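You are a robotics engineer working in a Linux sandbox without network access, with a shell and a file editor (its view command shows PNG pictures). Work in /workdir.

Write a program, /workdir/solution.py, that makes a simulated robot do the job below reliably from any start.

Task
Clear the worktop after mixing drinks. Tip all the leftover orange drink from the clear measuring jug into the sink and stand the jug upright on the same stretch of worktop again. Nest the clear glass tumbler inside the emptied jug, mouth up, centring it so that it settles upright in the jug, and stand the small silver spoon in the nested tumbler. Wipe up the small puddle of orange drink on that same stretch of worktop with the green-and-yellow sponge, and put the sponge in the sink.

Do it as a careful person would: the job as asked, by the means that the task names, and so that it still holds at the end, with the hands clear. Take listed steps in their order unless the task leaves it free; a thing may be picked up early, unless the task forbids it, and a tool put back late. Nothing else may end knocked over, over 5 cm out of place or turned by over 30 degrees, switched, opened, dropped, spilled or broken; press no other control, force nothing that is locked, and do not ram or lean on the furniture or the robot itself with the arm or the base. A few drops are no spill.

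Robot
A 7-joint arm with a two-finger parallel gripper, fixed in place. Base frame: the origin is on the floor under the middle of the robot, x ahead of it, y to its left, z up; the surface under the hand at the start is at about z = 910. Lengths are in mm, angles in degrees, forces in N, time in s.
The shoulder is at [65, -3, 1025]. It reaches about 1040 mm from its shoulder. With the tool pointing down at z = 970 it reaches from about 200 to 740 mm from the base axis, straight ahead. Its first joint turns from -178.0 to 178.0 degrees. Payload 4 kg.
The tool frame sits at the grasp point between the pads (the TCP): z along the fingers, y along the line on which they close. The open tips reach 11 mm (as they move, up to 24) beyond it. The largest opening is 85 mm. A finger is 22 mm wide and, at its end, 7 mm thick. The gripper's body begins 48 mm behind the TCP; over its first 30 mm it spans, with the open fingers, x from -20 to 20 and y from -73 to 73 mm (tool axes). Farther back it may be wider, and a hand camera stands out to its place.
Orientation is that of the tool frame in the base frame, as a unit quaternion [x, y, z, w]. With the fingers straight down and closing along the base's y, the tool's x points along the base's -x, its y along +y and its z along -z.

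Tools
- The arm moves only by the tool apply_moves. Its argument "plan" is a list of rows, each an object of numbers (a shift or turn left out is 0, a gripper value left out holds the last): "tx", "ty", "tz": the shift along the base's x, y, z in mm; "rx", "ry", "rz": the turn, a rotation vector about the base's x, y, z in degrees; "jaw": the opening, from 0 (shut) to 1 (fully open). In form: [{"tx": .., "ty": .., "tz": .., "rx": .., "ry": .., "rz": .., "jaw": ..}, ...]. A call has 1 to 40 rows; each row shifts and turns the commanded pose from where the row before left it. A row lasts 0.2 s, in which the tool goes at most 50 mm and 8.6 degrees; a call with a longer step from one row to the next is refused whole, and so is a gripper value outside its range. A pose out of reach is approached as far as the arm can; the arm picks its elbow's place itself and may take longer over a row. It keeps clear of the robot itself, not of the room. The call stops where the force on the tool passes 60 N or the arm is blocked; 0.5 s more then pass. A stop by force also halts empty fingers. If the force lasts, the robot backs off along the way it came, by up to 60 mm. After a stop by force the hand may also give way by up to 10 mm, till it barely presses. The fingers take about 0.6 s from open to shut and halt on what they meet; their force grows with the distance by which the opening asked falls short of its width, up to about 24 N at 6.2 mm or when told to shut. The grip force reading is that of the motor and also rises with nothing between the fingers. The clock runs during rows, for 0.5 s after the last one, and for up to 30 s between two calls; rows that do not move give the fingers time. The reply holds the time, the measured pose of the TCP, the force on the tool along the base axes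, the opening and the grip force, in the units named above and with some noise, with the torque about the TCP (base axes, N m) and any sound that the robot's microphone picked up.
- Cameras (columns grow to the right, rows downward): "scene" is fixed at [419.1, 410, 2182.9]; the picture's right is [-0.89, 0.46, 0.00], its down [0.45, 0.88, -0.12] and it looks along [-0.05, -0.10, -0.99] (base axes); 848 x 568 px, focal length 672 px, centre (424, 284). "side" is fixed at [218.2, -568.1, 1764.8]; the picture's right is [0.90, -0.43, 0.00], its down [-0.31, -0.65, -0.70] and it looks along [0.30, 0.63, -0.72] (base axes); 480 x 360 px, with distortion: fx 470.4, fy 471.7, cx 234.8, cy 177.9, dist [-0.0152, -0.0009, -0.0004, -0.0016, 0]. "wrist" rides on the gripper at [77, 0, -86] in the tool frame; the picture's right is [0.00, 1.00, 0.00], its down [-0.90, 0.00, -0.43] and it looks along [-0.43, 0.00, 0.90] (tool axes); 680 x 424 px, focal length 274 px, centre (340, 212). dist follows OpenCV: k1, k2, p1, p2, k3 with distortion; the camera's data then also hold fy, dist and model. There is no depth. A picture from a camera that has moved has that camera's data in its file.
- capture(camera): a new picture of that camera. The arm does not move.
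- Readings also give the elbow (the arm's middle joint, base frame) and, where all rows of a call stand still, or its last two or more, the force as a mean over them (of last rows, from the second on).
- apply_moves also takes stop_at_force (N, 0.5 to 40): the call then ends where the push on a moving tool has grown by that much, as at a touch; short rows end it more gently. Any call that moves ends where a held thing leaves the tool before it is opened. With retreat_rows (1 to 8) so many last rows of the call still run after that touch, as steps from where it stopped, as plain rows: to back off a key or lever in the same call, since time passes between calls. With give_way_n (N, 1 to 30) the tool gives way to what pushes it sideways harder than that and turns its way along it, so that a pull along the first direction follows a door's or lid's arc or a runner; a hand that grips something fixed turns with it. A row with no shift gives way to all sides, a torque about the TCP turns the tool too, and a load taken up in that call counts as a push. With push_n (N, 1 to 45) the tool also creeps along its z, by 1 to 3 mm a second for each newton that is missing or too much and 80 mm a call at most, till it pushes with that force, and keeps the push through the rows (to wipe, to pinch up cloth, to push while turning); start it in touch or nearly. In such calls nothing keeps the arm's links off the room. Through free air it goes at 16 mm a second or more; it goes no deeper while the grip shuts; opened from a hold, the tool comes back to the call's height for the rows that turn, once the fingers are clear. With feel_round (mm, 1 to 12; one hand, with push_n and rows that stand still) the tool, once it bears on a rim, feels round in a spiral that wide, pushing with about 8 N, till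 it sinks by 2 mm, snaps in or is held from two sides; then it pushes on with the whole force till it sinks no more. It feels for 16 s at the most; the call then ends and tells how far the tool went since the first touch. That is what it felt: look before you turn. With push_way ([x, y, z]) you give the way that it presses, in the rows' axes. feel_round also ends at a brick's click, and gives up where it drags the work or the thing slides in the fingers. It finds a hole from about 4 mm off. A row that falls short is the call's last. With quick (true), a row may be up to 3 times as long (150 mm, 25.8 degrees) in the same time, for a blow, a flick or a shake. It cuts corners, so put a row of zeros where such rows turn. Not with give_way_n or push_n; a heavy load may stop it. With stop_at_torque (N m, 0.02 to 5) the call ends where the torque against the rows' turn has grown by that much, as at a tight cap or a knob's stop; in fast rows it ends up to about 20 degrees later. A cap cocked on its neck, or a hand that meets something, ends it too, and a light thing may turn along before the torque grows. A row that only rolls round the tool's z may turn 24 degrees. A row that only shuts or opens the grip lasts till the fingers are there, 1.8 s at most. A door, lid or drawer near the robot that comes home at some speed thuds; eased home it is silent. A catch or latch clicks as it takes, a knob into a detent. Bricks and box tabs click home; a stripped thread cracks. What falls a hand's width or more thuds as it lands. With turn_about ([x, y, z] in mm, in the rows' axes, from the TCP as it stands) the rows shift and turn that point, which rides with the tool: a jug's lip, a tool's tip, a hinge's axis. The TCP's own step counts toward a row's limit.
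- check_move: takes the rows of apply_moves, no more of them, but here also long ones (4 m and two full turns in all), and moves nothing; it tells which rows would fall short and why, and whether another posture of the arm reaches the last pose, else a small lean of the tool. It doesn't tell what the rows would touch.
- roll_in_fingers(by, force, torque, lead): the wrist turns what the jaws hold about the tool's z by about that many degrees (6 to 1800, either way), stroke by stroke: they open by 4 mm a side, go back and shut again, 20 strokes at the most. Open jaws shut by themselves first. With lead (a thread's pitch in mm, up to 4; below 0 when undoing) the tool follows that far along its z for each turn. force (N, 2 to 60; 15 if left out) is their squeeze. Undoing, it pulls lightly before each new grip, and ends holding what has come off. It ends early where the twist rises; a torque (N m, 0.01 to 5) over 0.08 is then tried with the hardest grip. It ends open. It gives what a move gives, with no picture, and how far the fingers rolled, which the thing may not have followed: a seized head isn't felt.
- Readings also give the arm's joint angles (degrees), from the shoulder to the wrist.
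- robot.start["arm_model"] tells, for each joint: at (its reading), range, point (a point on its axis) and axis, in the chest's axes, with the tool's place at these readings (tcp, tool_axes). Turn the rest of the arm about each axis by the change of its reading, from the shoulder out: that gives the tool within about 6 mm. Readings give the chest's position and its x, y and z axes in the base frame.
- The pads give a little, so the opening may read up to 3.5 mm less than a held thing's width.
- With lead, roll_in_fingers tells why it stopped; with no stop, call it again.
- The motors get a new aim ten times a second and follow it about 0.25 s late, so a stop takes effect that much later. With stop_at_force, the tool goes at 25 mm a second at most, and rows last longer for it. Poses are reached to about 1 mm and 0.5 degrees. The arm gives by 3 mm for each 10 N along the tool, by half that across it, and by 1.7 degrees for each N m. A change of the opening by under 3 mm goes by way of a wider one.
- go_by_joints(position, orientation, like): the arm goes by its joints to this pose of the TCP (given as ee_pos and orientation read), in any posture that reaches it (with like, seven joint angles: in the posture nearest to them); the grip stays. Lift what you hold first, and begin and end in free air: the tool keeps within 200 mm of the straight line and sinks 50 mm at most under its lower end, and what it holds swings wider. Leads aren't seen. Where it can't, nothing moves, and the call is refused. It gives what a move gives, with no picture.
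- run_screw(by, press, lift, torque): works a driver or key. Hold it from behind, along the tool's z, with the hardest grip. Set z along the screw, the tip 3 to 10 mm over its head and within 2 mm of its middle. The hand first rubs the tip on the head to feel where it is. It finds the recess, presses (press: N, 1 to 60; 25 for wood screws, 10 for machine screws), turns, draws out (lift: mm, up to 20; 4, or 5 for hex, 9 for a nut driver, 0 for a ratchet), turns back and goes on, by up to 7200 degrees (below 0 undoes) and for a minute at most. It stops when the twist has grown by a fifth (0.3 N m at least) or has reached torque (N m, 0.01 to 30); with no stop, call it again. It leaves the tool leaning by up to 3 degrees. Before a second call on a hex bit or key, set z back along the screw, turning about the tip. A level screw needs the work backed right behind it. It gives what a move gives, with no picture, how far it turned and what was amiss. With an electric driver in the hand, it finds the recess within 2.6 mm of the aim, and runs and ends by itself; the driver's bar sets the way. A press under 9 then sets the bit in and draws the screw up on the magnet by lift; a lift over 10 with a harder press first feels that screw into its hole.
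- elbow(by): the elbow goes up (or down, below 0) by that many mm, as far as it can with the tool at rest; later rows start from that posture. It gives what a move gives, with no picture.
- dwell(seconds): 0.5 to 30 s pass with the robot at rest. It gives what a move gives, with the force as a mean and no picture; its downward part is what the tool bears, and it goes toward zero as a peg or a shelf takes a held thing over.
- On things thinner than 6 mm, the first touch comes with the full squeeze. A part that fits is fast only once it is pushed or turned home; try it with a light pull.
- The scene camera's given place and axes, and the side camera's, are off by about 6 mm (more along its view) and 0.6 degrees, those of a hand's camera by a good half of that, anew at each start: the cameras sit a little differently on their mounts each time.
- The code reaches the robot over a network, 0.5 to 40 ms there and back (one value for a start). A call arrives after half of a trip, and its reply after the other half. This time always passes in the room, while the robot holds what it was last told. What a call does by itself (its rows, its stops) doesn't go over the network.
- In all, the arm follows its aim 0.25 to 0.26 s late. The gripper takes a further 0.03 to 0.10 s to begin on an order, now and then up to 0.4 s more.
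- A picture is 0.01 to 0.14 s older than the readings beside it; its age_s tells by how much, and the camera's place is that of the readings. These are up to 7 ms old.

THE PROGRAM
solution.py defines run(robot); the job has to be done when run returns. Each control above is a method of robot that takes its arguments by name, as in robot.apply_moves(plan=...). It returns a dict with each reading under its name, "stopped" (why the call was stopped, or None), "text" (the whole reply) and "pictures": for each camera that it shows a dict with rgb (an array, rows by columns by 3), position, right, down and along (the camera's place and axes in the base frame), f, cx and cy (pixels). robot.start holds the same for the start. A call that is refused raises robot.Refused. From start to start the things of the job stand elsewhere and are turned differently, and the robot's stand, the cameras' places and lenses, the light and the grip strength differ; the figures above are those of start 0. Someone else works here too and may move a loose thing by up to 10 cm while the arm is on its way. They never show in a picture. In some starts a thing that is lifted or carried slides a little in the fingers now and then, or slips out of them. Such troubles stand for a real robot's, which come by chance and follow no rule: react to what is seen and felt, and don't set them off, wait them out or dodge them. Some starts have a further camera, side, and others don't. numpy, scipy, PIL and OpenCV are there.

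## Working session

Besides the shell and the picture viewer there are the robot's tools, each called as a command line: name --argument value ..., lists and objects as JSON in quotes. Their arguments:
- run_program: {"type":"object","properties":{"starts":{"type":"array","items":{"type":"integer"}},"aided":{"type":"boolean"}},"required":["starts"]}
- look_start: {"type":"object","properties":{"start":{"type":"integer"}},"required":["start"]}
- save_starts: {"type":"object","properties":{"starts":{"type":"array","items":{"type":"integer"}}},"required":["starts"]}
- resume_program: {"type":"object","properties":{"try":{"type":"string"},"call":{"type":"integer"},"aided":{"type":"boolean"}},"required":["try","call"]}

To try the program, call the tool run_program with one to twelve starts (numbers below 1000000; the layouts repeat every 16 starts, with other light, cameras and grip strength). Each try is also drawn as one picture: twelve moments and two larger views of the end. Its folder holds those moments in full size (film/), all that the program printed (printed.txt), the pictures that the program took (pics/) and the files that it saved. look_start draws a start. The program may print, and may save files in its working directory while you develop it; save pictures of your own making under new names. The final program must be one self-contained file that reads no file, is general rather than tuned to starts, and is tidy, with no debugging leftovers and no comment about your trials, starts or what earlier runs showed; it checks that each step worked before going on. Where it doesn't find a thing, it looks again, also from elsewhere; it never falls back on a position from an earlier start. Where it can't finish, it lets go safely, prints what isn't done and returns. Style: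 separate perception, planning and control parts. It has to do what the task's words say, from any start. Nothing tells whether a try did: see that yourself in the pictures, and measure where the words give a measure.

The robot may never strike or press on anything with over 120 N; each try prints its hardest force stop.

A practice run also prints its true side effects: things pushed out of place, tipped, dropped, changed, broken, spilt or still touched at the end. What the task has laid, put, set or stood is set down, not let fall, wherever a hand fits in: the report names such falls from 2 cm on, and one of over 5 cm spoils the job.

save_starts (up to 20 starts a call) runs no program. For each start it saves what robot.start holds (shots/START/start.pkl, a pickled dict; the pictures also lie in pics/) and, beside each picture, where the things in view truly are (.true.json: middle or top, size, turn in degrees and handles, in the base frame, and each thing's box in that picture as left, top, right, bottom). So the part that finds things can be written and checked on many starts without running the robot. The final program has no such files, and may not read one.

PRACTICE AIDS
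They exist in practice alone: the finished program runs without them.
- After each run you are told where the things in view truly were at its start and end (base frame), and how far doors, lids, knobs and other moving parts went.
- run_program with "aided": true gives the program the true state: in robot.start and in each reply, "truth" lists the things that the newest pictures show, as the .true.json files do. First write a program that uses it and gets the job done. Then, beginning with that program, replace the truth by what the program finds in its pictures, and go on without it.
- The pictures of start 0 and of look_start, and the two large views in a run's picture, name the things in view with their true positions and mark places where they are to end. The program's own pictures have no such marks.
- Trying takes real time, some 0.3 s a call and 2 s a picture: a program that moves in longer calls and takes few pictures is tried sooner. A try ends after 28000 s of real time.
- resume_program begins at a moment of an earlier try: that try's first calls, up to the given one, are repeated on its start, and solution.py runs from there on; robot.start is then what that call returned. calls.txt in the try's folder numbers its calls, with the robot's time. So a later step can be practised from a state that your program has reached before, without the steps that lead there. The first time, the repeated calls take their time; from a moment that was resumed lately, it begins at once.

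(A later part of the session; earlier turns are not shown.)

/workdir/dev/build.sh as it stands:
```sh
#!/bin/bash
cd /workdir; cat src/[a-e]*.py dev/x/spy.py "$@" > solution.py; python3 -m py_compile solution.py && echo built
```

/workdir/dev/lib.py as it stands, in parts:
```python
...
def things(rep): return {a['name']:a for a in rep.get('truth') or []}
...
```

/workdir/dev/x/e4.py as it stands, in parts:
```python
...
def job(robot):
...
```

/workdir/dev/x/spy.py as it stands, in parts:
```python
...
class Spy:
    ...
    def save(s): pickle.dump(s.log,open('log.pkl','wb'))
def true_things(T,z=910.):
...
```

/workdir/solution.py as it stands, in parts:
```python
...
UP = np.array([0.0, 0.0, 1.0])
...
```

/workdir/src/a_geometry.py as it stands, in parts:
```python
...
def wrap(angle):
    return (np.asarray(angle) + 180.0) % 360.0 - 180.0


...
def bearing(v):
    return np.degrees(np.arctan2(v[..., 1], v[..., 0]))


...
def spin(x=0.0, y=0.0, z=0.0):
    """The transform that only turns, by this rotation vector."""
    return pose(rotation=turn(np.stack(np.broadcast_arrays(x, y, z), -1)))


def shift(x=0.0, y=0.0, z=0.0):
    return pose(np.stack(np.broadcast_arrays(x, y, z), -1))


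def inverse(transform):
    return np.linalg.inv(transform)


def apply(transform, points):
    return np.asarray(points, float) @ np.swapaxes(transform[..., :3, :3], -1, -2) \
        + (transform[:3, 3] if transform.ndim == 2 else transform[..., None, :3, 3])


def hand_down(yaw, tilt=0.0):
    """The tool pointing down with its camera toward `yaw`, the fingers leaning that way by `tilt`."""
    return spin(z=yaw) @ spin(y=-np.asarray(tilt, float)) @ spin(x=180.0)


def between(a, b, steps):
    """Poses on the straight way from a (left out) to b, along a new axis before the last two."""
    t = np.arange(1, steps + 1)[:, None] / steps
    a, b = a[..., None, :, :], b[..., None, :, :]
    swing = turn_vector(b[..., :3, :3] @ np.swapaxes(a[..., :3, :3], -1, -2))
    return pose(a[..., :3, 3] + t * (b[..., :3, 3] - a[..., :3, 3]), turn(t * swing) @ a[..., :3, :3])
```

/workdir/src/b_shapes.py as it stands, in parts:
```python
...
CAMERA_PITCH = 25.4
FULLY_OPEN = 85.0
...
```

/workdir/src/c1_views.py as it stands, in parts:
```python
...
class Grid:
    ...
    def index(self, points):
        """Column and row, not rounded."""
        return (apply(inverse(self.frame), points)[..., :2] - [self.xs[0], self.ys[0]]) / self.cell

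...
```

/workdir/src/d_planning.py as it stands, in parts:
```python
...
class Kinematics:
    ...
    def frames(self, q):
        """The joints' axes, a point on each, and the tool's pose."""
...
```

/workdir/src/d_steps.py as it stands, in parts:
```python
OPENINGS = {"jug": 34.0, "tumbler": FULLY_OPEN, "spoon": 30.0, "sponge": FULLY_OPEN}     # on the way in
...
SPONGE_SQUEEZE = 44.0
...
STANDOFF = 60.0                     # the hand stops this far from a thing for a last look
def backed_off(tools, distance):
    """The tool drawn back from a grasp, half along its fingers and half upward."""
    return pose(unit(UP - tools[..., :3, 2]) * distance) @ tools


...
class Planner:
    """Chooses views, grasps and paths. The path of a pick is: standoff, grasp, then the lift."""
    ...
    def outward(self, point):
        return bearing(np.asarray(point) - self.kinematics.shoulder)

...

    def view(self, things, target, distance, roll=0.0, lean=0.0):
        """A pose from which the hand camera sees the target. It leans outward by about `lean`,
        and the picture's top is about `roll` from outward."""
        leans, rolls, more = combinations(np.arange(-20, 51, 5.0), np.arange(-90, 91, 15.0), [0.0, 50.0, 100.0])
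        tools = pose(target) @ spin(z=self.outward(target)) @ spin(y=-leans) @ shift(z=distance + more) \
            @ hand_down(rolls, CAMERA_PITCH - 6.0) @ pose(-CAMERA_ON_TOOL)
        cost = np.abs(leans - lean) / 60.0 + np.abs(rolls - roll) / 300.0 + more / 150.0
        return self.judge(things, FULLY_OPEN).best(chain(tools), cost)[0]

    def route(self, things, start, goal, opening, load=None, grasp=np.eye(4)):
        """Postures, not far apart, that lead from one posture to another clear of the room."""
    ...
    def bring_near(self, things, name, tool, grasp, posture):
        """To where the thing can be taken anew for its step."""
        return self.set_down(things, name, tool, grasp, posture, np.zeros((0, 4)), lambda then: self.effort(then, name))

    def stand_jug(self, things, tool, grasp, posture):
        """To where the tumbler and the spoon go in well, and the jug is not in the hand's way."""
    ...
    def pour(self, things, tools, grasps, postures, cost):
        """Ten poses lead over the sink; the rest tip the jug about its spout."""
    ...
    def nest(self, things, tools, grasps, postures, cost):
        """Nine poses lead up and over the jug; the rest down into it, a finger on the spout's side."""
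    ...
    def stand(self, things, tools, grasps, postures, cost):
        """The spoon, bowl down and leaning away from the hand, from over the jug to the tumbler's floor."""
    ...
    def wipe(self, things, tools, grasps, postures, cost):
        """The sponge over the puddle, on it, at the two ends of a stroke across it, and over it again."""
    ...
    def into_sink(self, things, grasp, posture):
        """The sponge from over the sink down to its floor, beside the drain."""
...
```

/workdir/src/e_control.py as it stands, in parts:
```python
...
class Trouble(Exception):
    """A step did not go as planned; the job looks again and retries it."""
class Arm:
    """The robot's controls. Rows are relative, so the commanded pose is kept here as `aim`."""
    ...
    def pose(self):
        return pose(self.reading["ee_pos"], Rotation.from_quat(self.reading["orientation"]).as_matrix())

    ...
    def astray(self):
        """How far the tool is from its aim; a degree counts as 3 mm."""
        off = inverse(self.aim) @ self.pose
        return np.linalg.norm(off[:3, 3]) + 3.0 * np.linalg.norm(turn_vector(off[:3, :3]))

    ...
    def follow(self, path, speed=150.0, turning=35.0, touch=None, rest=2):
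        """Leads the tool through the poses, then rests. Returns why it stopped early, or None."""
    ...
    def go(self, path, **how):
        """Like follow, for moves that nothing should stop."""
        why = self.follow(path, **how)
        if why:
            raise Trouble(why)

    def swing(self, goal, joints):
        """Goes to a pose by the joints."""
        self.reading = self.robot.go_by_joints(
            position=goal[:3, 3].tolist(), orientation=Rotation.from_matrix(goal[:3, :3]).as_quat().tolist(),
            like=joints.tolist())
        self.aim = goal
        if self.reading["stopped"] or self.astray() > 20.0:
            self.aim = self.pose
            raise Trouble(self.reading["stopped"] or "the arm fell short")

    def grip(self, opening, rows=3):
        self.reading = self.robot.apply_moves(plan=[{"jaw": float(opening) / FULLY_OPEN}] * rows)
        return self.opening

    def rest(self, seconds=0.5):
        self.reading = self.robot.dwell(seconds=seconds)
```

```bash
cd /workdir; python3 - <<'E'
s=open('src/e_control.py').read()
a=s.index("    def swing("); b=s.index("    def grip(")
s=s[:a]+'''    def feel(self, goal, force, speed=12.0):
        """Moves slowly toward a pose till something is touched. Tells whether anything was."""
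        why = self.follow(goal, speed=speed, touch=force, rest=0)
        if why and "the force on the tool" not in why:
            raise Trouble(why)
        return why is not None

    def swing(self, goal, joints):
        """Goes to a pose by the joints."""
        try:
            self.reading = self.robot.go_by_joints(
                position=goal[:3, 3].tolist(), orientation=Rotation.from_matrix(goal[:3, :3]).as_quat().tolist(),
                like=joints.tolist())
        except self.robot.Refused as refusal:
            raise Trouble(refusal) from None
        self.aim = goal
        if self.reading["stopped"] or self.astray() > 20.0:
            self.aim = self.pose
            raise Trouble(self.reading["stopped"] or "the arm fell short")

'''+s[b:]
s+='''
    def picture(self, camera):
        return self.robot.capture(camera=camera)["pictures"][camera]
'''
open('src/e_control.py','w').write(s)
s=open('src/d_steps.py').read()
s=s.replace('''def view(self, things, target, distance, roll=0.0, lean=0.0):
        """A pose from which the hand camera sees the target. It leans outward by about `lean`,
        and the picture's top is about `roll` from outward."""''','''def view(self, things, target, distance, roll=0.0, lean=0.0, high=6.0):
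        """A pose from which the hand camera sees the target, `high` degrees over the picture's middle.
        The line of sight leans outward by about `lean`; the picture's top is about `roll` from outward."""''')
s=s.replace("hand_down(rolls, CAMERA_PITCH - 6.0)","hand_down(rolls, CAMERA_PITCH - high)")
open('src/d_steps.py','w').write(s)
E
cat > dev/x/job0.py <<'E'

WIDTHS = {"jug": (2.5, 10.0), "tumbler": (74.0, 82.5), "spoon": (5.0, 15.0), "sponge": (SPONGE_SQUEEZE + 0.5, 60.0)}
SURVEY = [(390, -110, 60, 0), (430, 90, 0, 15), (640, 30, 0, 15), (830, -60, 20, 25), (780, -200, -50, 10), (570, -150, -70, -10)]
NAMES={'jug':'measuring jug','tumbler':'tumbler','spoon':'spoon','sponge':'sponge'}
class Job:
    def __init__(self, robot):
        self.robot=robot
        self.arm, self.planner = Arm(robot), Planner(robot.start)
        self.things, self.held, self.grasp = true_things(robot.T), None, np.eye(4)
    def tr(self,n): print('   T',n,{k:v for k,v in self.robot.T[NAMES[n]].items() if k not in('name','box','handles','size')})
    def snap(self,tag):
        self.arm.picture('wrist'); self.robot.log[-1][1]['tag']=tag; print('   TAG',tag)
        if self.held:
            t=self.robot.T[NAMES[self.held]]; c=apply(inverse(self.arm.pose),t['centre']); print('   HELD',self.held,c,t.get('tilt'),'w',self.arm.opening)
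    def travel(self, plan):
        arm = self.arm
        for joints in self.planner.route(self.things, arm.joints, plan.joints[0], min(arm.opening, FULLY_OPEN), self.held, self.grasp)[:-1]:
            arm.swing(self.planner.kinematics.frames(joints)[2], joints)
        arm.swing(plan.path[0], plan.joints[0])
    def look(self, tag, target, distance, **how):
        self.travel(self.planner.view(self.things, target, distance, **how)); self.snap(tag)
    def survey(self):
        for x,y,roll,lean in SURVEY: self.look('survey',apply(self.things.kitchen,[x,y,0]),400,roll=roll,lean=lean)
        self.arm.picture('scene')
    def refresh(self,name,tag):
        self.snap(tag+' '+name); self.arm.picture('scene'); new=true_things(self.robot.T)
        for n in NAMES:
            if getattr(self.things,n) is None or n==self.held: continue
            old=getattr(self.things,n); p=getattr(new,n)
            if n=='tumbler': p=pose(p[:3,3],old[:3,:3])
            if n=='sponge' and p[:3,0]@old[:3,0]<0: p=p@spin(z=180)
            if np.linalg.norm((p-old)[:3,3])>4: print('   MOVED',n,(p-old)[:3,3],wrap(bearing(p[:3,0])-bearing(old[:3,0]))); self.tr(n)
            if n==name: moved=p@inverse(old); d=np.linalg.norm((p-old)[:3,3])
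            setattr(self.things,n,p)
        return moved,d
    def holding(self): return self.arm.aim[None],self.grasp[None],self.arm.joints[None],np.zeros(1)
    def take(self,name):
        arm=self.arm; patience=2.0
        for attempt in range(6):
            pick,direct=self.planner.pick(self.things,name,patience)
            arm.grip(OPENINGS[name],1); self.travel(pick); moved,d=self.refresh(name,'standoff')
            if d>10: continue
            path=moved@pick.path; near=between(path[0],path[1],3)[1]
            arm.go([path[0],near],speed=60); self.snap('near '+name)
            if name=='spoon':
                arm.go(shift(z=6)@path[1],speed=30); arm.feel(shift(z=-5)@path[1],3.0,8)
            elif arm.feel(path[1],3.0 if name=='tumbler' else 8.0,18): raise Trouble('touch')
            w=arm.grip(SPONGE_SQUEEZE if name=='sponge' else 0,1); arm.rest()
            if not WIDTHS[name][0]<w<WIDTHS[name][1]: raise Trouble('width')
            self.held,self.grasp=name,inverse(getattr(self.things,name))@arm.aim; self.snap('gripped '+name)
            arm.go(path[2],speed=40,rest=0); arm.go(path[3:],speed=80); self.snap('lifted '+name)
            if direct: return
            self.put(self.planner.bring_near(self.things,name,arm.aim,self.grasp,arm.joints)); patience=np.inf
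    def put(self,plan):
        arm,name=self.arm,self.held
        arm.go(plan.path[:-1],speed=120,turning=30); self.snap('over place '+name)
        arm.feel(shift(z=-12)@plan.path[-1],2.5); self.let_go(OPENINGS[name]); setattr(self.things,name,plan.path[-1]@inverse(self.grasp))
        arm.go(backed_off(arm.aim,STANDOFF),speed=50); self.refresh(name,'released'); self.tr(name)
    def let_go(self,opening):
        self.arm.grip(opening,1); self.held=None; self.arm.rest()
    def jug(self):
        arm=self.arm; self.take('jug'); path=self.planner.pour(self.things,*self.holding()).path
        arm.go(path[:10],speed=120,turning=30); self.snap('over sink')
        arm.go(path[10:14],turning=25,rest=0); arm.go(path[14:],turning=12); arm.rest(3); self.snap('tipped')
        arm.go(path[-2:8:-1],turning=35); self.snap('poured')
        self.put(self.planner.stand_jug(self.things,arm.aim,self.grasp,arm.joints))
        self.look('check jug',self.things.jug[:3,3]+100*UP,230)
    def tumbler(self):
        arm=self.arm; self.take('tumbler'); path=self.planner.nest(self.things,*self.holding()).path
        arm.go(path[:9],speed=100,turning=30); moved,d=self.refresh('jug','over'); path=pose(moved[:3,3]*0+apply(moved,path[-1][:3,3])-path[-1][:3,3])@path
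        arm.go(path[8:],touch=4); arm.feel(shift(z=-40)@arm.aim,3); self.snap('nest low'); self.tr('tumbler'); self.let_go(FULLY_OPEN)
        arm.go(path[:8:-1],speed=60); self.refresh('tumbler','nested'); self.tr('tumbler'); self.tr('jug')
    def spoon(self):
        arm=self.arm; self.take('spoon'); plan=self.planner.stand(self.things,*self.holding()); self.travel(plan); self.snap('spoon over')
        arm.go(plan.path[1:3],speed=50); arm.feel(shift(z=-10)@plan.path[-1],1.5); self.snap('spoon low'); self.tr('spoon'); self.let_go(OPENINGS['spoon'])
        arm.go(arm.aim@shift(z=-60),speed=40); self.snap('spoon left'); self.tr('spoon'); self.things.spoon=None; arm.go(shift(z=50)@arm.aim); self.things.bystanders.append((*self.things.jug[:2,3],85,190))
        self.look('check spoon',self.things.jug[:3,3]+100*UP,270)
    def sponge(self):
        arm=self.arm; self.look('puddle before',self.things.puddle[:3,3],230)
        self.take('sponge'); plan=self.planner.wipe(self.things,*self.holding()); self.travel(plan); p=plan.path
        arm.go(shift(z=14)@p[1],speed=60); arm.feel(shift(z=-12)@p[1],4); p=shift(z=arm.aim[2,3]-p[1][2,3]-1)@p
        arm.go([p[2],p[3]]*3+[p[1]],speed=70); self.snap('wiped'); arm.go(p[4],speed=80)
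        self.look('puddle after',self.things.puddle[:3,3],230,high=27)
        sk=self.planner.into_sink(self.things,self.grasp,arm.joints); self.travel(sk)
        arm.go(shift(z=20)@sk.path[-1],speed=100); arm.feel(shift(z=-15)@sk.path[-1],2); self.let_go(FULLY_OPEN); arm.go(sk.path[0],speed=120); self.snap('in sink'); self.tr('sponge')
def run(robot):
    robot=Spy(robot); job=Job(robot)
    try:
        job.survey()
        for step in (job.jug,job.tumbler,job.spoon,job.sponge): step()
    except (Trouble,NoPlan) as e:
        print('TROUBLE',repr(e)); job.arm.rest(1); job.snap('trouble'); job.arm.picture('scene')
        for n in NAMES: job.tr(n)
    finally: robot.save()
    print('\n'*3,'.'*1500)
E
dev/build.sh dev/x/job0.py
```

```text
built
```

run_program --starts '[16,17,20,22,24,31]' --aided true

```text
start 16: the program ran to its end; ended at 181 s after 121 calls; force stops 0; side effects: sponge is still touched; sponge was laid on the spill, not wiped over it; picture: runs/008_start16/film.png
truly, at the start (base frame, mm): sponge middle [521.0, 322.0, 926.0]; sink bowl inside top [243.0, 596.0, 740.0], turned -45.0 degrees; measuring jug middle [771.0, 85.0, 982.0], turned -111.0 degrees; sink bowl middle [244.0, 597.0, 752.0], turned -45.0 degrees; right sink unit worktop top [697.0, 135.0, 910.0], turned -45.0 degrees; tumbler middle [582.0, 115.0, 956.0], turned 133.0 degrees; spoon middle [520.0, -40.0, 919.0], turned -50.0 degrees
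truly, at the end (base frame, mm): sponge middle [522.0, 322.0, 926.0]; sink bowl inside top [243.0, 596.0, 740.0], turned -45.0 degrees; measuring jug middle [648.0, -21.0, 982.0], turned -92.0 degrees; sink bowl middle [244.0, 597.0, 752.0], turned -45.0 degrees; right sink unit worktop top [697.0, 135.0, 910.0], turned -45.0 degrees; tumbler middle [649.0, -6.0, 960.0], turned 151.0 degrees; spoon middle [658.0, -24.0, 1007.0], turned 120.0 degrees; wooden spoon middle [897.0, 232.0, 918.0], turned -45.0 degrees; tap lever middle [451.0, 720.0, 982.0], turned to -0.0 degrees (shut 0.0, open 40.0)
truly, parts that move: tap spout turns from 0 (shut) to 60 (open) degrees: 0 at the start, 0 to 0 on the way, 0 at the end; tap lever turns from 0 (shut) to 40 (open) degrees: -0 at the start, -0 to -0 on the way, -0 at the end
0.04, 0.03, 0.01] w 85.0 0.0 q [33, 39, -2, 70, 2, 71, 62] 
117 apply 177.9 [521.9, 322.4, 944.5] F [-0.9, 0.1, 4.7] [-0.01, -0.03, -0.01] w 43.6 8.0 q [33, 39, -2, 70, 1, 71, 62] 
118 dwell 179.0 [521.6, 322.3, 944.6] F [0.5, 0.6, 3.3] [-0.03, 0.0, -0.01] w 45.4 7.3 q [33, 39, -2, 70, 1, 71, 62] 
TROUBLE Trouble('width')
119 dwell 180.5 [521.6, 322.3, 944.7] F [-0.2, -0.2, 3.4] [-0.02, 0.01, -0.01] w 45.4 6.8 q [33, 39, -2, 70, 1, 71, 62] 
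120 capture {'camera': 'wrist'}
   TAG trouble
121 capture {'camera': 'scene'}
   T jug {'centre': [648.0, -21.0, 982.0], 'yaw': -92.0, 'tilt': 0, 'foot_top_z': [910.0, 1055.0]}
   T tumbler {'centre': [649.0, -6.0, 960.0], 'yaw': 151.0, 'tilt': 0, 'foot_top_z': [914.0, 1006.0]}
   T spoon {'centre': [658.0, -24.0, 1007.0], 'yaw': 120.0, 'tilt': 60, 'foot_top_z': [920.0, 1094.0]}
   T sponge {'centre': [522.0, 322.0, 926.0], 'corners': [[558.0, 282.0, 914.0], [546.0, 370.0, 914.0], [486.0, 361.0, 913.0], [497.0, 274.0, 913.0]], 'top_z': 942.0}



 ............................................................................................................................................................................................................................................................................................................................................................................................................................................................................................................................................................................................................................................................................................................................................................................................................................................................................................................................................................................................................................................................................................................................................................................................................................................................................................................................................................................................................................................................................................................................................................

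start 17: the program ran to its end; ended at 134 s after 91 calls; force stops 0; side effects: sponge was laid on the spill, not wiped over it; picture: runs/008_start17/film.png
truly, at the start (base frame, mm): sponge middle [670.0, 450.0, 926.0]; sink bowl inside top [243.0, 667.0, 740.0], turned -45.0 degrees; measuring jug middle [773.0, 265.0, 982.0], turned -45.0 degrees; sink bowl middle [244.0, 668.0, 752.0], turned -45.0 degrees; right sink unit worktop top [697.0, 205.0, 910.0], turned -45.0 degrees; tumbler middle [646.0, 214.0, 956.0], turned 125.0 degrees; spoon middle [688.0, 77.0, 919.0], turned 61.0 degrees
truly, at the end (base frame, mm): sponge middle [670.0, 450.0, 926.0]; sink bowl inside top [243.0, 667.0, 740.0], turned -45.0 degrees; measuring jug middle [544.0, 68.0, 982.0], turned -90.0 degrees; sink bowl middle [244.0, 668.0, 752.0], turned -45.0 degrees; right sink unit worktop top [697.0, 205.0, 910.0], turned -45.0 degrees; tumbler middle [545.0, 80.0, 960.0], turned 127.0 degrees; spoon middle [735.0, 28.0, 919.0], turned 59.0 degrees; sink unit cupboard drawer middle [685.0, 129.0, 788.0], slid to 0.0 (shut 0.0, open 475.0); funnel middle [922.0, 74.0, 972.0], turned -45.0 degrees; wooden spoon middle [897.0, 303.0, 918.0], turned -45.0 degrees
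truly, parts that move: sink unit cupboard drawer slides from 0 (shut) to 475 (open) mm: 0 at the start, 0 to 0 on the way, 0 at the end; tap spout turns from 0 (shut) to 60 (open) degrees: 0 at the start, 0 to 0 on the way, 0 at the end; tap lever turns from 0 (shut) to 40 (open) degrees: -0 at the start, -0 to -0 on the way, -0 at the end
anded pose now lies on the row's line, as far along as the tool got
87 apply 131.0 [668.6, 36.9, 937.1] F [0.3, 0.1, 0.1] [-0.02, -0.04, 0.01] w 0.2 32.9 q [-4, 47, -2, 56, -11, 79, 65] 
88 dwell 132.0 [668.6, 36.9, 937.3] F [-0.2, 0.0, 0.6] [-0.02, -0.01, 0.02] w 0.2 33.0 q [-4, 47, -2, 56, -11, 79, 65] 
TROUBLE Trouble('width')
89 dwell 133.5 [668.6, 36.9, 937.3] F [0.5, -0.4, 0.2] [0.01, -0.01, -0.01] w 0.2 33.3 q [-4, 47, -2, 56, -11, 79, 65] 
90 capture {'camera': 'wrist'}
   TAG trouble
91 capture {'camera': 'scene'}
   T jug {'centre': [544.0, 68.0, 982.0], 'yaw': -90.0, 'tilt': 0, 'foot_top_z': [910.0, 1055.0]}
   T tumbler {'centre': [545.0, 80.0, 960.0], 'yaw': 127.0, 'tilt': 0, 'foot_top_z': [914.0, 1006.0]}
   T spoon {'centre': [735.0, 28.0, 919.0], 'yaw': 59.0, 'tilt': 17, 'foot_top_z': [904.0, 934.0]}
   T sponge {'centre': [670.0, 450.0, 926.0], 'corners': [[712.0, 415.0, 913.0], [718.0, 474.0, 913.0], [629.0, 484.0, 939.0], [622.0, 425.0, 913.0]], 'top_z': 942.0}



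 ............................................................................................................................................................................................................................................................................................................................................................................................................................................................................................................................................................................................................................................................................................................................................................................................................................................................................................................................................................................................................................................................................................................................................................................................................................................................................................................................................................................................................................................................................................................................................................

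start 20: the program ran to its end; ended at 261 s after 166 calls; force stops 0; side effects: none; picture: runs/008_start20/film.png
truly, at the start (base frame, mm): sponge middle [399.0, -347.0, 926.0]; sink bowl inside top [543.0, 200.0, 740.0], turned -90.0 degrees; measuring jug middle [606.0, -542.0, 982.0], turned 9.0 degrees; sink bowl middle [544.0, 200.0, 752.0], turned -90.0 degrees; right sink unit worktop top [538.0, -447.0, 910.0], turned -90.0 degrees; tumbler middle [620.0, -344.0, 956.0], turned 129.0 degrees; spoon middle [391.0, -611.0, 919.0], turned 82.0 degrees
truly, at the end (base frame, mm): sponge middle [509.0, 89.0, 756.0]; sink bowl inside top [543.0, 200.0, 740.0], turned -90.0 degrees; measuring jug middle [588.0, -154.0, 982.0], turned 41.0 degrees; sink bowl middle [544.0, 200.0, 752.0], turned -90.0 degrees; right sink unit worktop top [538.0, -447.0, 910.0], turned -90.0 degrees; tumbler middle [577.0, -163.0, 960.0], turned 132.0 degrees; spoon middle [597.0, -158.0, 1007.0], turned -164.0 degrees; tap lever middle [778.0, 140.0, 982.0], turned to -0.0 degrees (shut 0.0, open 40.0); tap spout middle [700.0, 200.0, 1182.0], turned to 0.0 degrees (shut 0.0, open 60.0); plug middle [772.0, 390.0, 926.0], turned -90.0 degrees
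truly, parts that move: tap spout turns from 0 (shut) to 60 (open) degrees: 0 at the start, 0 to 0 on the way, 0 at the end; sink unit cupboard drawer slides from 0 (shut) to 475 (open) mm: 0 at the start, 0 to 0 on the way, 0 at the end; tap lever turns from 0 (shut) to 40 (open) degrees: -0 at the start, -0 to -0 on the way, -0 at the end; right sink unit sink cupboard door turns from 0 (shut) to 94 (open) degrees: 0 at the start, 0 to 0 on the way, 0 at the end
] w 45.3 5.1 q [10, 22, -2, 85, 1, 73, -42] 
161 apply 253.5 [508.3, 90.0, 791.8] F [0.4, 1.7, 0.4] [-0.04, 0.02, 0.02] w 45.3 6.0 q [11, 39, -1, 103, 1, 38, -42] 
162 apply 255.6 [508.2, 89.8, 778.2] F [-0.1, -0.3, 1.5] [-0.02, -0.01, 0.01] w 45.3 6.1 q [11, 41, -1, 104, 1, 36, -42] stopped in row 8: the force on the tool changed by as much as was asked; the commanded pose now lies on the row's line, as far along as the tool got
163 apply 256.7 [508.2, 89.8, 778.2] F [0.3, -0.1, 0.4] [0.0, 0.03, 0.0] w 85.2 0.0 q [11, 41, -1, 104, 1, 36, -42] 
164 dwell 257.8 [508.2, 89.8, 778.3] F [0.0, 0.1, 0.3] [0.0, 0.0, 0.04] w 85.2 0.1 q [11, 41, -1, 104, 1, 36, -42] 
165 apply 260.7 [507.8, 90.5, 1011.4] F [0.5, 0.7, 0.3] [-0.01, -0.01, 0.0] w 85.2 0.0 q [11, 22, 0, 86, 0, 72, -41] 
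166 capture {'camera': 'wrist'}
   TAG in sink
   T sponge {'centre': [509.0, 89.0, 756.0], 'corners': [[533.0, 41.0, 743.0], [563.0, 93.0, 743.0], [485.0, 138.0, 743.0], [455.0, 86.0, 743.0]], 'top_z': 772.0}



 ............................................................................................................................................................................................................................................................................................................................................................................................................................................................................................................................................................................................................................................................................................................................................................................................................................................................................................................................................................................................................................................................................................................................................................................................................................................................................................................................................................................................................................................................................................................................................................

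start 22: the program ran to its end; ended at 39 s after 32 calls; force stops 0; side effects: sponge was laid on the spill, not wiped over it; picture: runs/008_start22/film.png
truly, at the start (base frame, mm): sponge middle [815.0, 455.0, 926.0]; sink bowl inside top [278.0, 631.0, 740.0], turned -45.0 degrees; measuring jug middle [758.0, 152.0, 982.0], turned 90.0 degrees; sink bowl middle [279.0, 633.0, 752.0], turned -45.0 degrees; right sink unit worktop top [732.0, 170.0, 910.0], turned -45.0 degrees; tumbler middle [595.0, 471.0, 956.0], turned 2.0 degrees; spoon middle [486.0, 100.0, 919.0], turned -153.0 degrees
truly, at the end (base frame, mm): sponge middle [815.0, 455.0, 926.0]; sink bowl inside top [278.0, 631.0, 740.0], turned -45.0 degrees; measuring jug middle [673.0, 231.0, 982.0], turned 93.0 degrees; sink bowl middle [279.0, 633.0, 752.0], turned -45.0 degrees; right sink unit worktop top [732.0, 170.0, 910.0], turned -45.0 degrees; tumbler middle [595.0, 471.0, 956.0], turned 2.0 degrees; spoon middle [486.0, 100.0, 919.0], turned -153.0 degrees; wooden spoon middle [932.0, 267.0, 918.0], turned -45.0 degrees
truly, parts that move: tap spout turns from 0 (shut) to 60 (open) degrees: 0 at the start, 0 to 0 on the way, 0 at the end
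093.3] F [-0.7, 0.0, 0.4] [-0.05, -0.06, -0.02] w 0.0 30.2 q [26, 28, -6, 64, 3, 73, 15] stopped in row 10: the held thing left the tool; the commanded pose is now the measured one
TROUBLE Trouble('stopped in row 10: the held thing left the tool; the commanded pose is now the measured one')
30 dwell 38.8 [577.2, 291.5, 1092.4] F [-1.0, -0.8, 0.4] [-0.01, -0.03, 0.0] w 0.0 29.8 q [26, 28, -6, 63, 3, 73, 15] 
31 capture {'camera': 'wrist'}
   TAG trouble
   HELD jug [ -8.5 102.7 120. ] 0 w 0.0
32 capture {'camera': 'scene'}
   T jug {'centre': [673.0, 231.0, 982.0], 'yaw': 93.0, 'tilt': 0, 'foot_top_z': [910.0, 1055.0]}
   T tumbler {'centre': [595.0, 471.0, 956.0], 'yaw': 2.0, 'tilt': 0, 'foot_top_z': [910.0, 1002.0]}
   T spoon {'centre': [486.0, 100.0, 919.0], 'yaw': -153.0, 'tilt': 0, 'foot_top_z': [910.0, 928.0]}
   T sponge {'centre': [815.0, 455.0, 926.0], 'corners': [[816.0, 401.0, 939.0], [864.0, 476.0, 939.0], [814.0, 508.0, 913.0], [766.0, 433.0, 939.0]], 'top_z': 942.0}



 .........................................................................................................................................................................................................................................................................................................................................................................................................................................................................................................................................................................................................................................................................................................................................................................................................................................................................................................................................................................................................................................................................................................................................................................................................................................................................................................................................................................................................................................................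...................................................................................................

start 24: the program ran to its end; ended at 254 s after 166 calls; force stops 0; side effects: none; picture: runs/008_start24/film.png
truly, at the start (base frame, mm): sponge middle [630.0, 216.0, 926.0]; sink bowl inside top [313.0, 596.0, 740.0], turned -45.0 degrees; measuring jug middle [794.0, 157.0, 982.0], turned -60.0 degrees; sink bowl middle [314.0, 597.0, 752.0], turned -45.0 degrees; right sink unit worktop top [768.0, 135.0, 910.0], turned -45.0 degrees; tumbler middle [778.0, 452.0, 956.0], turned -156.0 degrees; spoon middle [745.0, -204.0, 919.0], turned -84.0 degrees
truly, at the end (base frame, mm): sponge middle [367.0, 494.0, 756.0]; sink bowl inside top [313.0, 596.0, 740.0], turned -45.0 degrees; measuring jug middle [591.0, 18.0, 982.0], turned -58.0 degrees; sink bowl middle [314.0, 597.0, 752.0], turned -45.0 degrees; right sink unit worktop top [768.0, 135.0, 910.0], turned -45.0 degrees; tumbler middle [583.0, 32.0, 960.0], turned -147.0 degrees; spoon middle [587.0, 11.0, 1006.0], turned 104.0 degrees; tap lever middle [521.0, 720.0, 982.0], turned to -0.0 degrees (shut 0.0, open 40.0); tap spout middle [424.0, 707.0, 1182.0], turned to 0.0 degrees (shut 0.0, open 60.0); plug middle [341.0, 892.0, 926.0], turned -45.0 degrees
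truly, parts that move: tap spout turns from 0 (shut) to 60 (open) degrees: 0 at the start, 0 to 0 on the way, 0 at the end; tap lever turns from 0 (shut) to 40 (open) degrees: -0 at the start, -0 to -0 on the way, -0 at the end
7 5.7 q [57, 40, -2, 56, 1, 85, -14] 
161 apply 247.1 [366.2, 493.1, 791.6] F [0.4, -0.1, -0.2] [0.0, 0.04, 0.04] w 45.7 5.8 q [57, 51, -2, 75, 2, 53, -14] 
162 apply 249.4 [366.7, 494.1, 776.9] F [-0.9, -0.3, 1.4] [-0.01, 0.03, 0.02] w 45.7 6.5 q [57, 53, -2, 76, 2, 52, -14] stopped in row 9: the force on the tool changed by as much as was asked; the commanded pose now lies on the row's line, as far along as the tool got
163 apply 250.5 [366.7, 494.1, 776.8] F [0.6, 0.1, 0.3] [0.0, 0.01, 0.0] w 85.6 0.2 q [57, 53, -2, 76, 2, 52, -14] 
164 dwell 251.5 [366.7, 494.1, 776.9] F [0.0, 0.1, -0.5] [0.0, -0.04, 0.01] w 85.6 0.0 q [57, 53, -2, 76, 2, 52, -14] 
165 apply 254.4 [363.5, 492.2, 1010.7] F [-0.8, 0.4, 0.3] [0.02, 0.0, -0.05] w 85.6 0.1 q [57, 39, -3, 56, 2, 84, -14] 
166 capture {'camera': 'wrist'}
   TAG in sink
   T sponge {'centre': [367.0, 494.0, 756.0], 'corners': [[356.0, 442.0, 743.0], [420.0, 505.0, 757.0], [377.0, 547.0, 743.0], [314.0, 484.0, 743.0]], 'top_z': 772.0}



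 ............................................................................................................................................................................................................................................................................................................................................................................................................................................................................................................................................................................................................................................................................................................................................................................................................................................................................................................................................................................................................................................................................................................................................................................................................................................................................................................................................................................................................................................................................................................................................................

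start 31: the program ran to its end; ended at 252 s after 165 calls; force stops 0; side effects: none; picture: runs/008_start31/film.png
truly, at the start (base frame, mm): sponge middle [558.0, -321.0, 926.0]; sink bowl inside top [593.0, 200.0, 740.0], turned -90.0 degrees; measuring jug middle [522.0, -519.0, 982.0], turned -79.0 degrees; sink bowl middle [595.0, 200.0, 752.0], turned -90.0 degrees; right sink unit worktop top [588.0, -448.0, 910.0], turned -90.0 degrees; tumbler middle [680.0, -404.0, 956.0], turned -155.0 degrees; spoon middle [324.0, -440.0, 919.0], turned 86.0 degrees; tap spout middle [750.0, 200.0, 1182.0], turned to 0.0 degrees (shut 0.0, open 60.0)
truly, at the end (base frame, mm): sponge middle [558.0, 90.0, 756.0]; sink bowl inside top [593.0, 200.0, 740.0], turned -90.0 degrees; measuring jug middle [612.0, -168.0, 982.0], turned -87.0 degrees; sink bowl middle [595.0, 200.0, 752.0], turned -90.0 degrees; right sink unit worktop top [588.0, -448.0, 910.0], turned -90.0 degrees; tumbler middle [610.0, -153.0, 960.0], turned -152.0 degrees; spoon middle [621.0, -171.0, 1006.0], turned 118.0 degrees; tap lever middle [828.0, 140.0, 982.0], turned to -0.0 degrees (shut 0.0, open 40.0); tap spout middle [750.0, 200.0, 1182.0], turned to 0.0 degrees (shut 0.0, open 60.0); plug middle [822.0, 390.0, 926.0], turned -90.0 degrees
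truly, parts that move: tap spout turns from 0 (shut) to 60 (open) degrees: 0 at the start, 0 to 0 on the way, 0 at the end; sink unit cupboard drawer slides from 0 (shut) to 475 (open) mm: 0 at the start, 0 to 0 on the way, 0 at the end; tap lever turns from 0 (shut) to 40 (open) degrees: -0 at the start, -0 to -0 on the way, -0 at the end; right sink unit sink cupboard door turns from 0 (shut) to 94 (open) degrees: 0 at the start, 0 to 0 on the way, 0 at the end
.2 5.7 q [10, 28, 0, 75, 0, 76, -10] 
160 apply 244.8 [557.3, 90.4, 790.7] F [0.2, -0.2, -0.6] [-0.02, -0.04, -0.02] w 46.2 5.2 q [10, 44, 0, 93, 0, 43, -10] 
161 apply 247.0 [558.5, 90.0, 777.1] F [-0.6, -0.2, 0.3] [0.04, -0.03, 0.01] w 46.2 5.8 q [10, 45, 0, 94, 0, 41, -10] stopped in row 9: the force on the tool changed by as much as was asked; the commanded pose now lies on the row's line, as far along as the tool got
162 apply 248.1 [557.9, 89.9, 776.8] F [0.2, 1.1, 0.2] [0.01, -0.02, 0.01] w 85.4 0.0 q [10, 45, 0, 94, 0, 41, -10] 
163 dwell 249.1 [557.9, 89.9, 776.8] F [-0.1, 0.4, -0.5] [-0.03, -0.03, -0.01] w 85.4 0.1 q [10, 45, 0, 94, 0, 41, -10] 
164 apply 252.0 [557.8, 89.4, 1008.5] F [0.3, -1.0, 0.0] [-0.01, 0.01, -0.01] w 85.4 0.0 q [10, 29, 0, 75, 0, 76, -10] 
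165 capture {'camera': 'wrist'}
   TAG in sink
   T sponge {'centre': [558.0, 90.0, 756.0], 'corners': [[513.0, 60.0, 743.0], [602.0, 60.0, 757.0], [603.0, 120.0, 743.0], [513.0, 120.0, 743.0]], 'top_z': 772.0}



 ............................................................................................................................................................................................................................................................................................................................................................................................................................................................................................................................................................................................................................................................................................................................................................................................................................................................................................................................................................................................................................................................................................................................................................................................................................................................................................................................................................................................................................................................................................................................................................
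```

```bash
cd /workdir/runs; for s in 16 17 20 22 24 31; do echo == $s; grep -E "MOVED|HELD|TROUBLE|TAG (lifted|over|tipp|pour|nest low|spoon|wiped)" 008_start$s/printed.txt | cut -c1-120 | paste -sd' ' | sed 's/   TAG/\n/g; s/  */ /g'; done; echo; sed -n '/TAG standoff jug/,$p' 008_start22/printed.txt | cut -c1-170 | head -30;  sed -n '/TAG standoff spoon/,$p' 008_start17/printed.txt | cut -c1-170 | head -12
```

```text
== 16
 HELD jug [-36.4 -40.3 56.3] 1 w 6.1 
 lifted jug HELD jug [-37.4 -39.1 55.6] 1 w 6.1 
 over sink HELD jug [-37.2 -39.3 56.3] 1 w 6.1 
 tipped HELD jug [-36.8 -40.2 56.2] 107 w 6.1 
 poured HELD jug [-37. -39.6 56.3] 1 w 6.1 
 over place jug HELD jug [-33.8 -39.9 59.5] 4 w 5.9 MOVED jug [8.1 3.9 0. ] -1.20347074158866 HELD tumbler [-0.6 0.6 46.1] 0 w 79.0 
 lifted tumbler HELD tumbler [ 0.1 0.5 46.2] 0 w 79.0 
 over jug HELD tumbler [-0.7 0.9 45.7] 10 w 79.0 
 nest low HELD tumbler [-0.9 0.6 46.4] 0 w 79.0 MOVED tumbler [ 67. -121. 0.] 0.0 HELD spoon [41.1 0.7 24.6] 1 w 11.3 
 lifted spoon HELD spoon [41.4 0.2 24.3] 1 w 11.3 
 spoon over HELD spoon [41.5 0.4 24.6] 70 w 11.3 
 spoon low HELD spoon [41. 0.1 23. ] 68 w 11.3 
 spoon left TROUBLE Trouble('width')
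== 17
 HELD jug [-24.5 -39.8 63.3] 1 w 6.1 
 lifted jug HELD jug [-20.6 -40.4 67.3] 3 w 5.4 
 over sink HELD jug [-20.9 -40.3 67.4] 3 w 5.0 
 tipped HELD jug [-20.9 -40.2 67. ] 108 w 5.3 
 poured HELD jug [-21.4 -40.3 67.6] 3 w 5.3 
 over place jug HELD jug [ -5.2 -40.3 75.6] 18 w 3.7 MOVED jug [ 30.9 -21.6 0. ] -13.101691445147452 HELD tumbler [ 0.4 0.3 46. ] 0 w 78.0 
 lifted tumbler HELD tumbler [ 0.2 0.4 46.2] 0 w 78.0 
 over jug HELD tumbler [-0.2 0.2 46.3] 0 w 78.0 
 nest low HELD tumbler [ 0. 0.5 46.6] 0 w 78.0 MOVED tumbler [-101. -134. 0.] 0.0 TROUBLE Trouble('width')
== 20
 HELD jug [-24.7 39.5 64.4] 1 w 6.0 
 lifted jug HELD jug [-24.7 39.9 64. ] 1 w 6.0 
 over sink HELD jug [-24.2 39.5 64.6] 1 w 6.0 
 tipped HELD jug [-24.8 39.9 64.5] 107 w 6.0 
 poured HELD jug [-24.2 39.4 64.7] 1 w 6.0 
 over place jug HELD jug [-24.3 39.4 64.6] 1 w 6.0 HELD tumbler [-8.2 -0.2 45.2] 0 w 77.7 
 lifted tumbler HELD tumbler [-8.5 -0.3 45. ] 1 w 77.7 
 over jug HELD tumbler [-7.7 -0.1 45.5] 0 w 77.7 
 nest low HELD tumbler [-8.7 0.5 45.4] 0 w 77.7 MOVED jug [2.8 3.2 0. ] -0.9999999999999716 MOVED tumbler [-43. 181. 0.] 0.0 HELD spoon [-1.3 0.4 17.2] 0 w 7.7 
 lifted spoon HELD spoon [-0.5 -0.3 17.6] 1 w 7.7 
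 over place spoon HELD spoon [-0.9 -0. 17. ] 0 w 7.7 HELD spoon [-41.6 -0.2 24.4] 1 w 11.2 
 lifted spoon HELD spoon [-40.9 0.4 23.9] 2 w 11.2 
 spoon over HELD spoon [-41.3 -0.5 25.1] 70 w 11.2 
 spoon low HELD spoon [-41. -0.3 24.3] 70 w 11.2 
 spoon left HELD sponge [ 0.3 -0.6 17.9] None w 45.3 
 lifted sponge HELD sponge [ 0.9 0. 22.3] None w 45.3 
 wiped HELD sponge [ 0.8 -1.2 19.2] None w 45.3 HELD sponge [ 0.8 0.1 22.5] None w 45.3
== 22
 HELD jug [-6.4 39.9 67.7] 0 w 5.2 
 lifted jug HELD jug [-6.5 39.4 67.7] 0 w 5.2 TROUBLE Trouble('stopped in row 10: the held thing left the tool; the commanded pose is now the measured one') HELD jug [ -8.5 102.7 120. ] 0 w 0.0
== 24
 HELD jug [-50.7 59.4 45.7] 1 w 6.8 
 lifted jug HELD jug [-50.9 58.3 45.2] 1 w 6.8 
 over sink HELD jug [-50.6 58.2 45.9] 1 w 6.8 
 tipped HELD jug [-50.2 58.6 45.4] 108 w 6.3 
 poured HELD jug [-51.5 58.9 45.6] 1 w 6.3 
 over place jug HELD jug [-50.7 58.4 46.4] 1 w 6.3 HELD tumbler [-27.1 0.6 29.3] 0 w 79.4 
 lifted tumbler HELD tumbler [-26.6 0.3 29.1] 0 w 79.4 
 over place tumbler HELD tumbler [-27.8 0.1 29.5] 0 w 79.4 HELD tumbler [ 0.1 0.2 45.9] 0 w 77.7 
 lifted tumbler HELD tumbler [ 0.6 -0.4 46.1] 0 w 77.7 
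 over jug HELD tumbler [ 0.6 -0.3 46.3] 0 w 77.7 
 nest low HELD tumbler [ 0.5 -0.5 45.2] 0 w 77.7 MOVED tumbler [ 97. -273. 0.] 0.0 HELD spoon [-38.9 -0.3 32.9] 0 w 11.4 
 lifted spoon HELD spoon [-39.3 0.3 33. ] 0 w 11.4 
 spoon over HELD spoon [-39.1 0. 32.7] 70 w 11.4 
 spoon low HELD spoon [-39.1 0.4 32.6] 70 w 11.4 
 spoon left HELD sponge [-0.1 0. 17.6] None w 46.2 
 lifted sponge HELD sponge [ 0.5 -0.3 21.7] None w 45.7 
 wiped HELD sponge [ 0.2 1.2 17.5] None w 45.7 HELD sponge [-0.2 0.1 21. ] None w 45.7
== 31
 HELD jug [ -5. -42.9 68.8] 0 w 5.5 
 lifted jug HELD jug [ -3.9 -42.1 71.4] 2 w 5.1 
 over sink HELD jug [ -4.5 -41.9 71.2] 2 w 5.1 
 tipped HELD jug [ -4. -43. 70.7] 108 w 5.1 
 poured HELD jug [ -6.4 -41.4 71.3] 1 w 4.6 
 over place jug HELD jug [ -3.8 -40.8 72.6] 4 w 3.4 MOVED jug [ 4.3 -3. 0. ] -11.862506838009892 HELD tumbler [-15.6 -0.2 35.2] 0 w 78.6 
 lifted tumbler HELD tumbler [-15.6 -0.3 35.6] 0 w 78.6 
 over place tumbler HELD tumbler [-15.5 0. 34.7] 0 w 78.6 HELD tumbler [-0.7 -0.5 44.9] 0 w 78.2 
 lifted tumbler HELD tumbler [-0.6 0.2 44.5] 0 w 78.2 
 over jug HELD tumbler [-0.8 -0.2 45.3] 10 w 78.2 
 nest low HELD tumbler [-0.7 -0.4 45.2] 0 w 78.2 MOVED tumbler [204. 135. 0.] 0.0 HELD spoon [41.2 -0.1 24.2] 0 w 11.1 
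 lifted spoon HELD spoon [40.4 -0.5 24. ] 1 w 11.1 
 spoon over HELD spoon [41. -0.3 24.8] 70 w 11.1 
 spoon low HELD spoon [40.4 -0.5 23.2] 69 w 11.1 
 spoon left HELD sponge [-0.3 0.4 18. ] None w 46.8 
 lifted sponge HELD sponge [ 0.1 -0.3 21.8] None w 46.2 
 wiped HELD sponge [-0.5 -1.1 19.1] None w 46.2 HELD sponge [ 0.1 -0.1 22.2] None w 46.2

   TAG standoff jug
19 capture {'camera': 'scene'}
20 apply 28.7 [725.6, 186.6, 1062.9] F [-0.5, 1.3, 0.5] [0.01, 0.02, -0.02] w 34.3 0.0 q [15, 45, -1, 38, 0, 82, 15] 
21 capture {'camera': 'wrist'}
   TAG near jug
22 apply 30.2 [728.3, 185.4, 1047.6] F [-0.1, 0.6, 0.3] [0.01, 0.0, 0.03] w 34.3 0.1 q [15, 45, -1, 40, 0, 79, 15] 
23 apply 31.1 [728.3, 185.4, 1047.5] F [-0.3, 0.5, 0.1] [0.08, 0.01, 0.01] w 5.2 34.9 q [15, 45, -1, 40, 0, 79, 15] 
24 dwell 32.1 [728.3, 185.5, 1047.5] F [-0.5, 0.3, 0.2] [0.1, 0.04, 0.01] w 5.2 35.4 q [15, 45, -1, 40, 0, 79, 15] 
25 capture {'camera': 'wrist'}
   TAG gripped jug
   HELD jug [-6.4 39.9 67.7] 0 w 5.2
26 apply 33.4 [727.1, 185.7, 1068.0] F [-0.4, -1.2, -2.4] [0.11, 0.1, 0.01] w 5.2 35.3 q [15, 45, -1, 36, 0, 83, 15] 
27 apply 34.9 [728.5, 186.2, 1094.4] F [0.4, 0.0, -1.4] [0.12, 0.09, -0.01] w 5.2 35.2 q [15, 47, -1, 28, 0, 90, 15] 
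28 capture {'camera': 'wrist'}
   TAG lifted jug
   HELD jug [-6.5 39.4 67.7] 0 w 5.2
29 apply 37.3 [575.8, 292.9, 1093.3] F [-0.7, 0.0, 0.4] [-0.05, -0.06, -0.02] w 0.0 30.2 q [26, 28, -6, 64, 3, 73, 15] stopped in row 10: the held thing left the tool; th
TROUBLE Trouble('stopped in row 10: the held thing left the tool; the commanded pose is now the measured one')
30 dwell 38.8 [577.2, 291.5, 1092.4] F [-1.0, -0.8, 0.4] [-0.01, -0.03, 0.0] w 0.0 29.8 q [26, 28, -6, 63, 3, 73, 15] 
31 capture {'camera': 'wrist'}
   TAG trouble
   HELD jug [ -8.5 102.7 120. ] 0 w 0.0
32 capture {'camera': 'scene'}
   T jug {'centre': [673.0, 231.0, 982.0], 'yaw': 93.0, 'tilt': 0, 'foot_top_z': [910.0, 1055.0]}
   T tumbler {'centre': [595.0, 471.0, 956.0], 'yaw': 2.0, 'tilt': 0, 'foot_top_z': [910.0, 1002.0]}
   T spoon {'centre': [486.0, 100.0, 919.0], 'yaw': -153.0, 'tilt': 0, 'foot_top_z': [910.0, 928.0]}
   T sponge {'centre': [815.0, 455.0, 926.0], 'corners': [[816.0, 401.0, 939.0], [864.0, 476.0, 939.0], [814.0, 508.0, 913.0], [766.0, 433.0, 939.0]], 'top_z': 942.0}



   TAG standoff spoon
82 capture {'camera': 'scene'}
83 apply 126.8 [669.8, 33.9, 956.8] F [0.2, 0.2, -0.6] [0.01, 0.0, 0.03] w 29.7 0.1 q [-4, 47, -2, 53, -11, 82, 64] 
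84 capture {'camera': 'wrist'}
   TAG near spoon
85 apply 128.3 [668.2, 37.1, 942.9] F [-0.3, -1.0, -0.3] [-0.01, -0.01, -0.01] w 29.7 0.0 q [-4, 47, -2, 55, -11, 80, 64] 
86 apply 130.1 [668.6, 36.9, 937.3] F [0.1, 1.2, 0.4] [-0.02, 0.0, 0.0] w 29.5 0.0 q [-4, 47, -2, 56, -11, 79, 65] stopped in row 6: the force on the tool changed by as m
87 apply 131.0 [668.6, 36.9, 937.1] F [0.3, 0.1, 0.1] [-0.02, -0.04, 0.01] w 0.2 32.9 q [-4, 47, -2, 56, -11, 79, 65] 
88 dwell 132.0 [668.6, 36.9, 937.3] F [-0.2, 0.0, 0.6] [-0.02, -0.01, 0.02] w 0.2 33.0 q [-4, 47, -2, 56, -11, 79, 65] 
TROUBLE Trouble('width')
89 dwell 133.5 [668.6, 36.9, 937.3] F [0.5, -0.4, 0.2] [0.01, -0.01, -0.01] w 0.2 33.3 q [-4, 47, -2, 56, -11, 79, 65] 
90 capture {'camera': 'wrist'}
```

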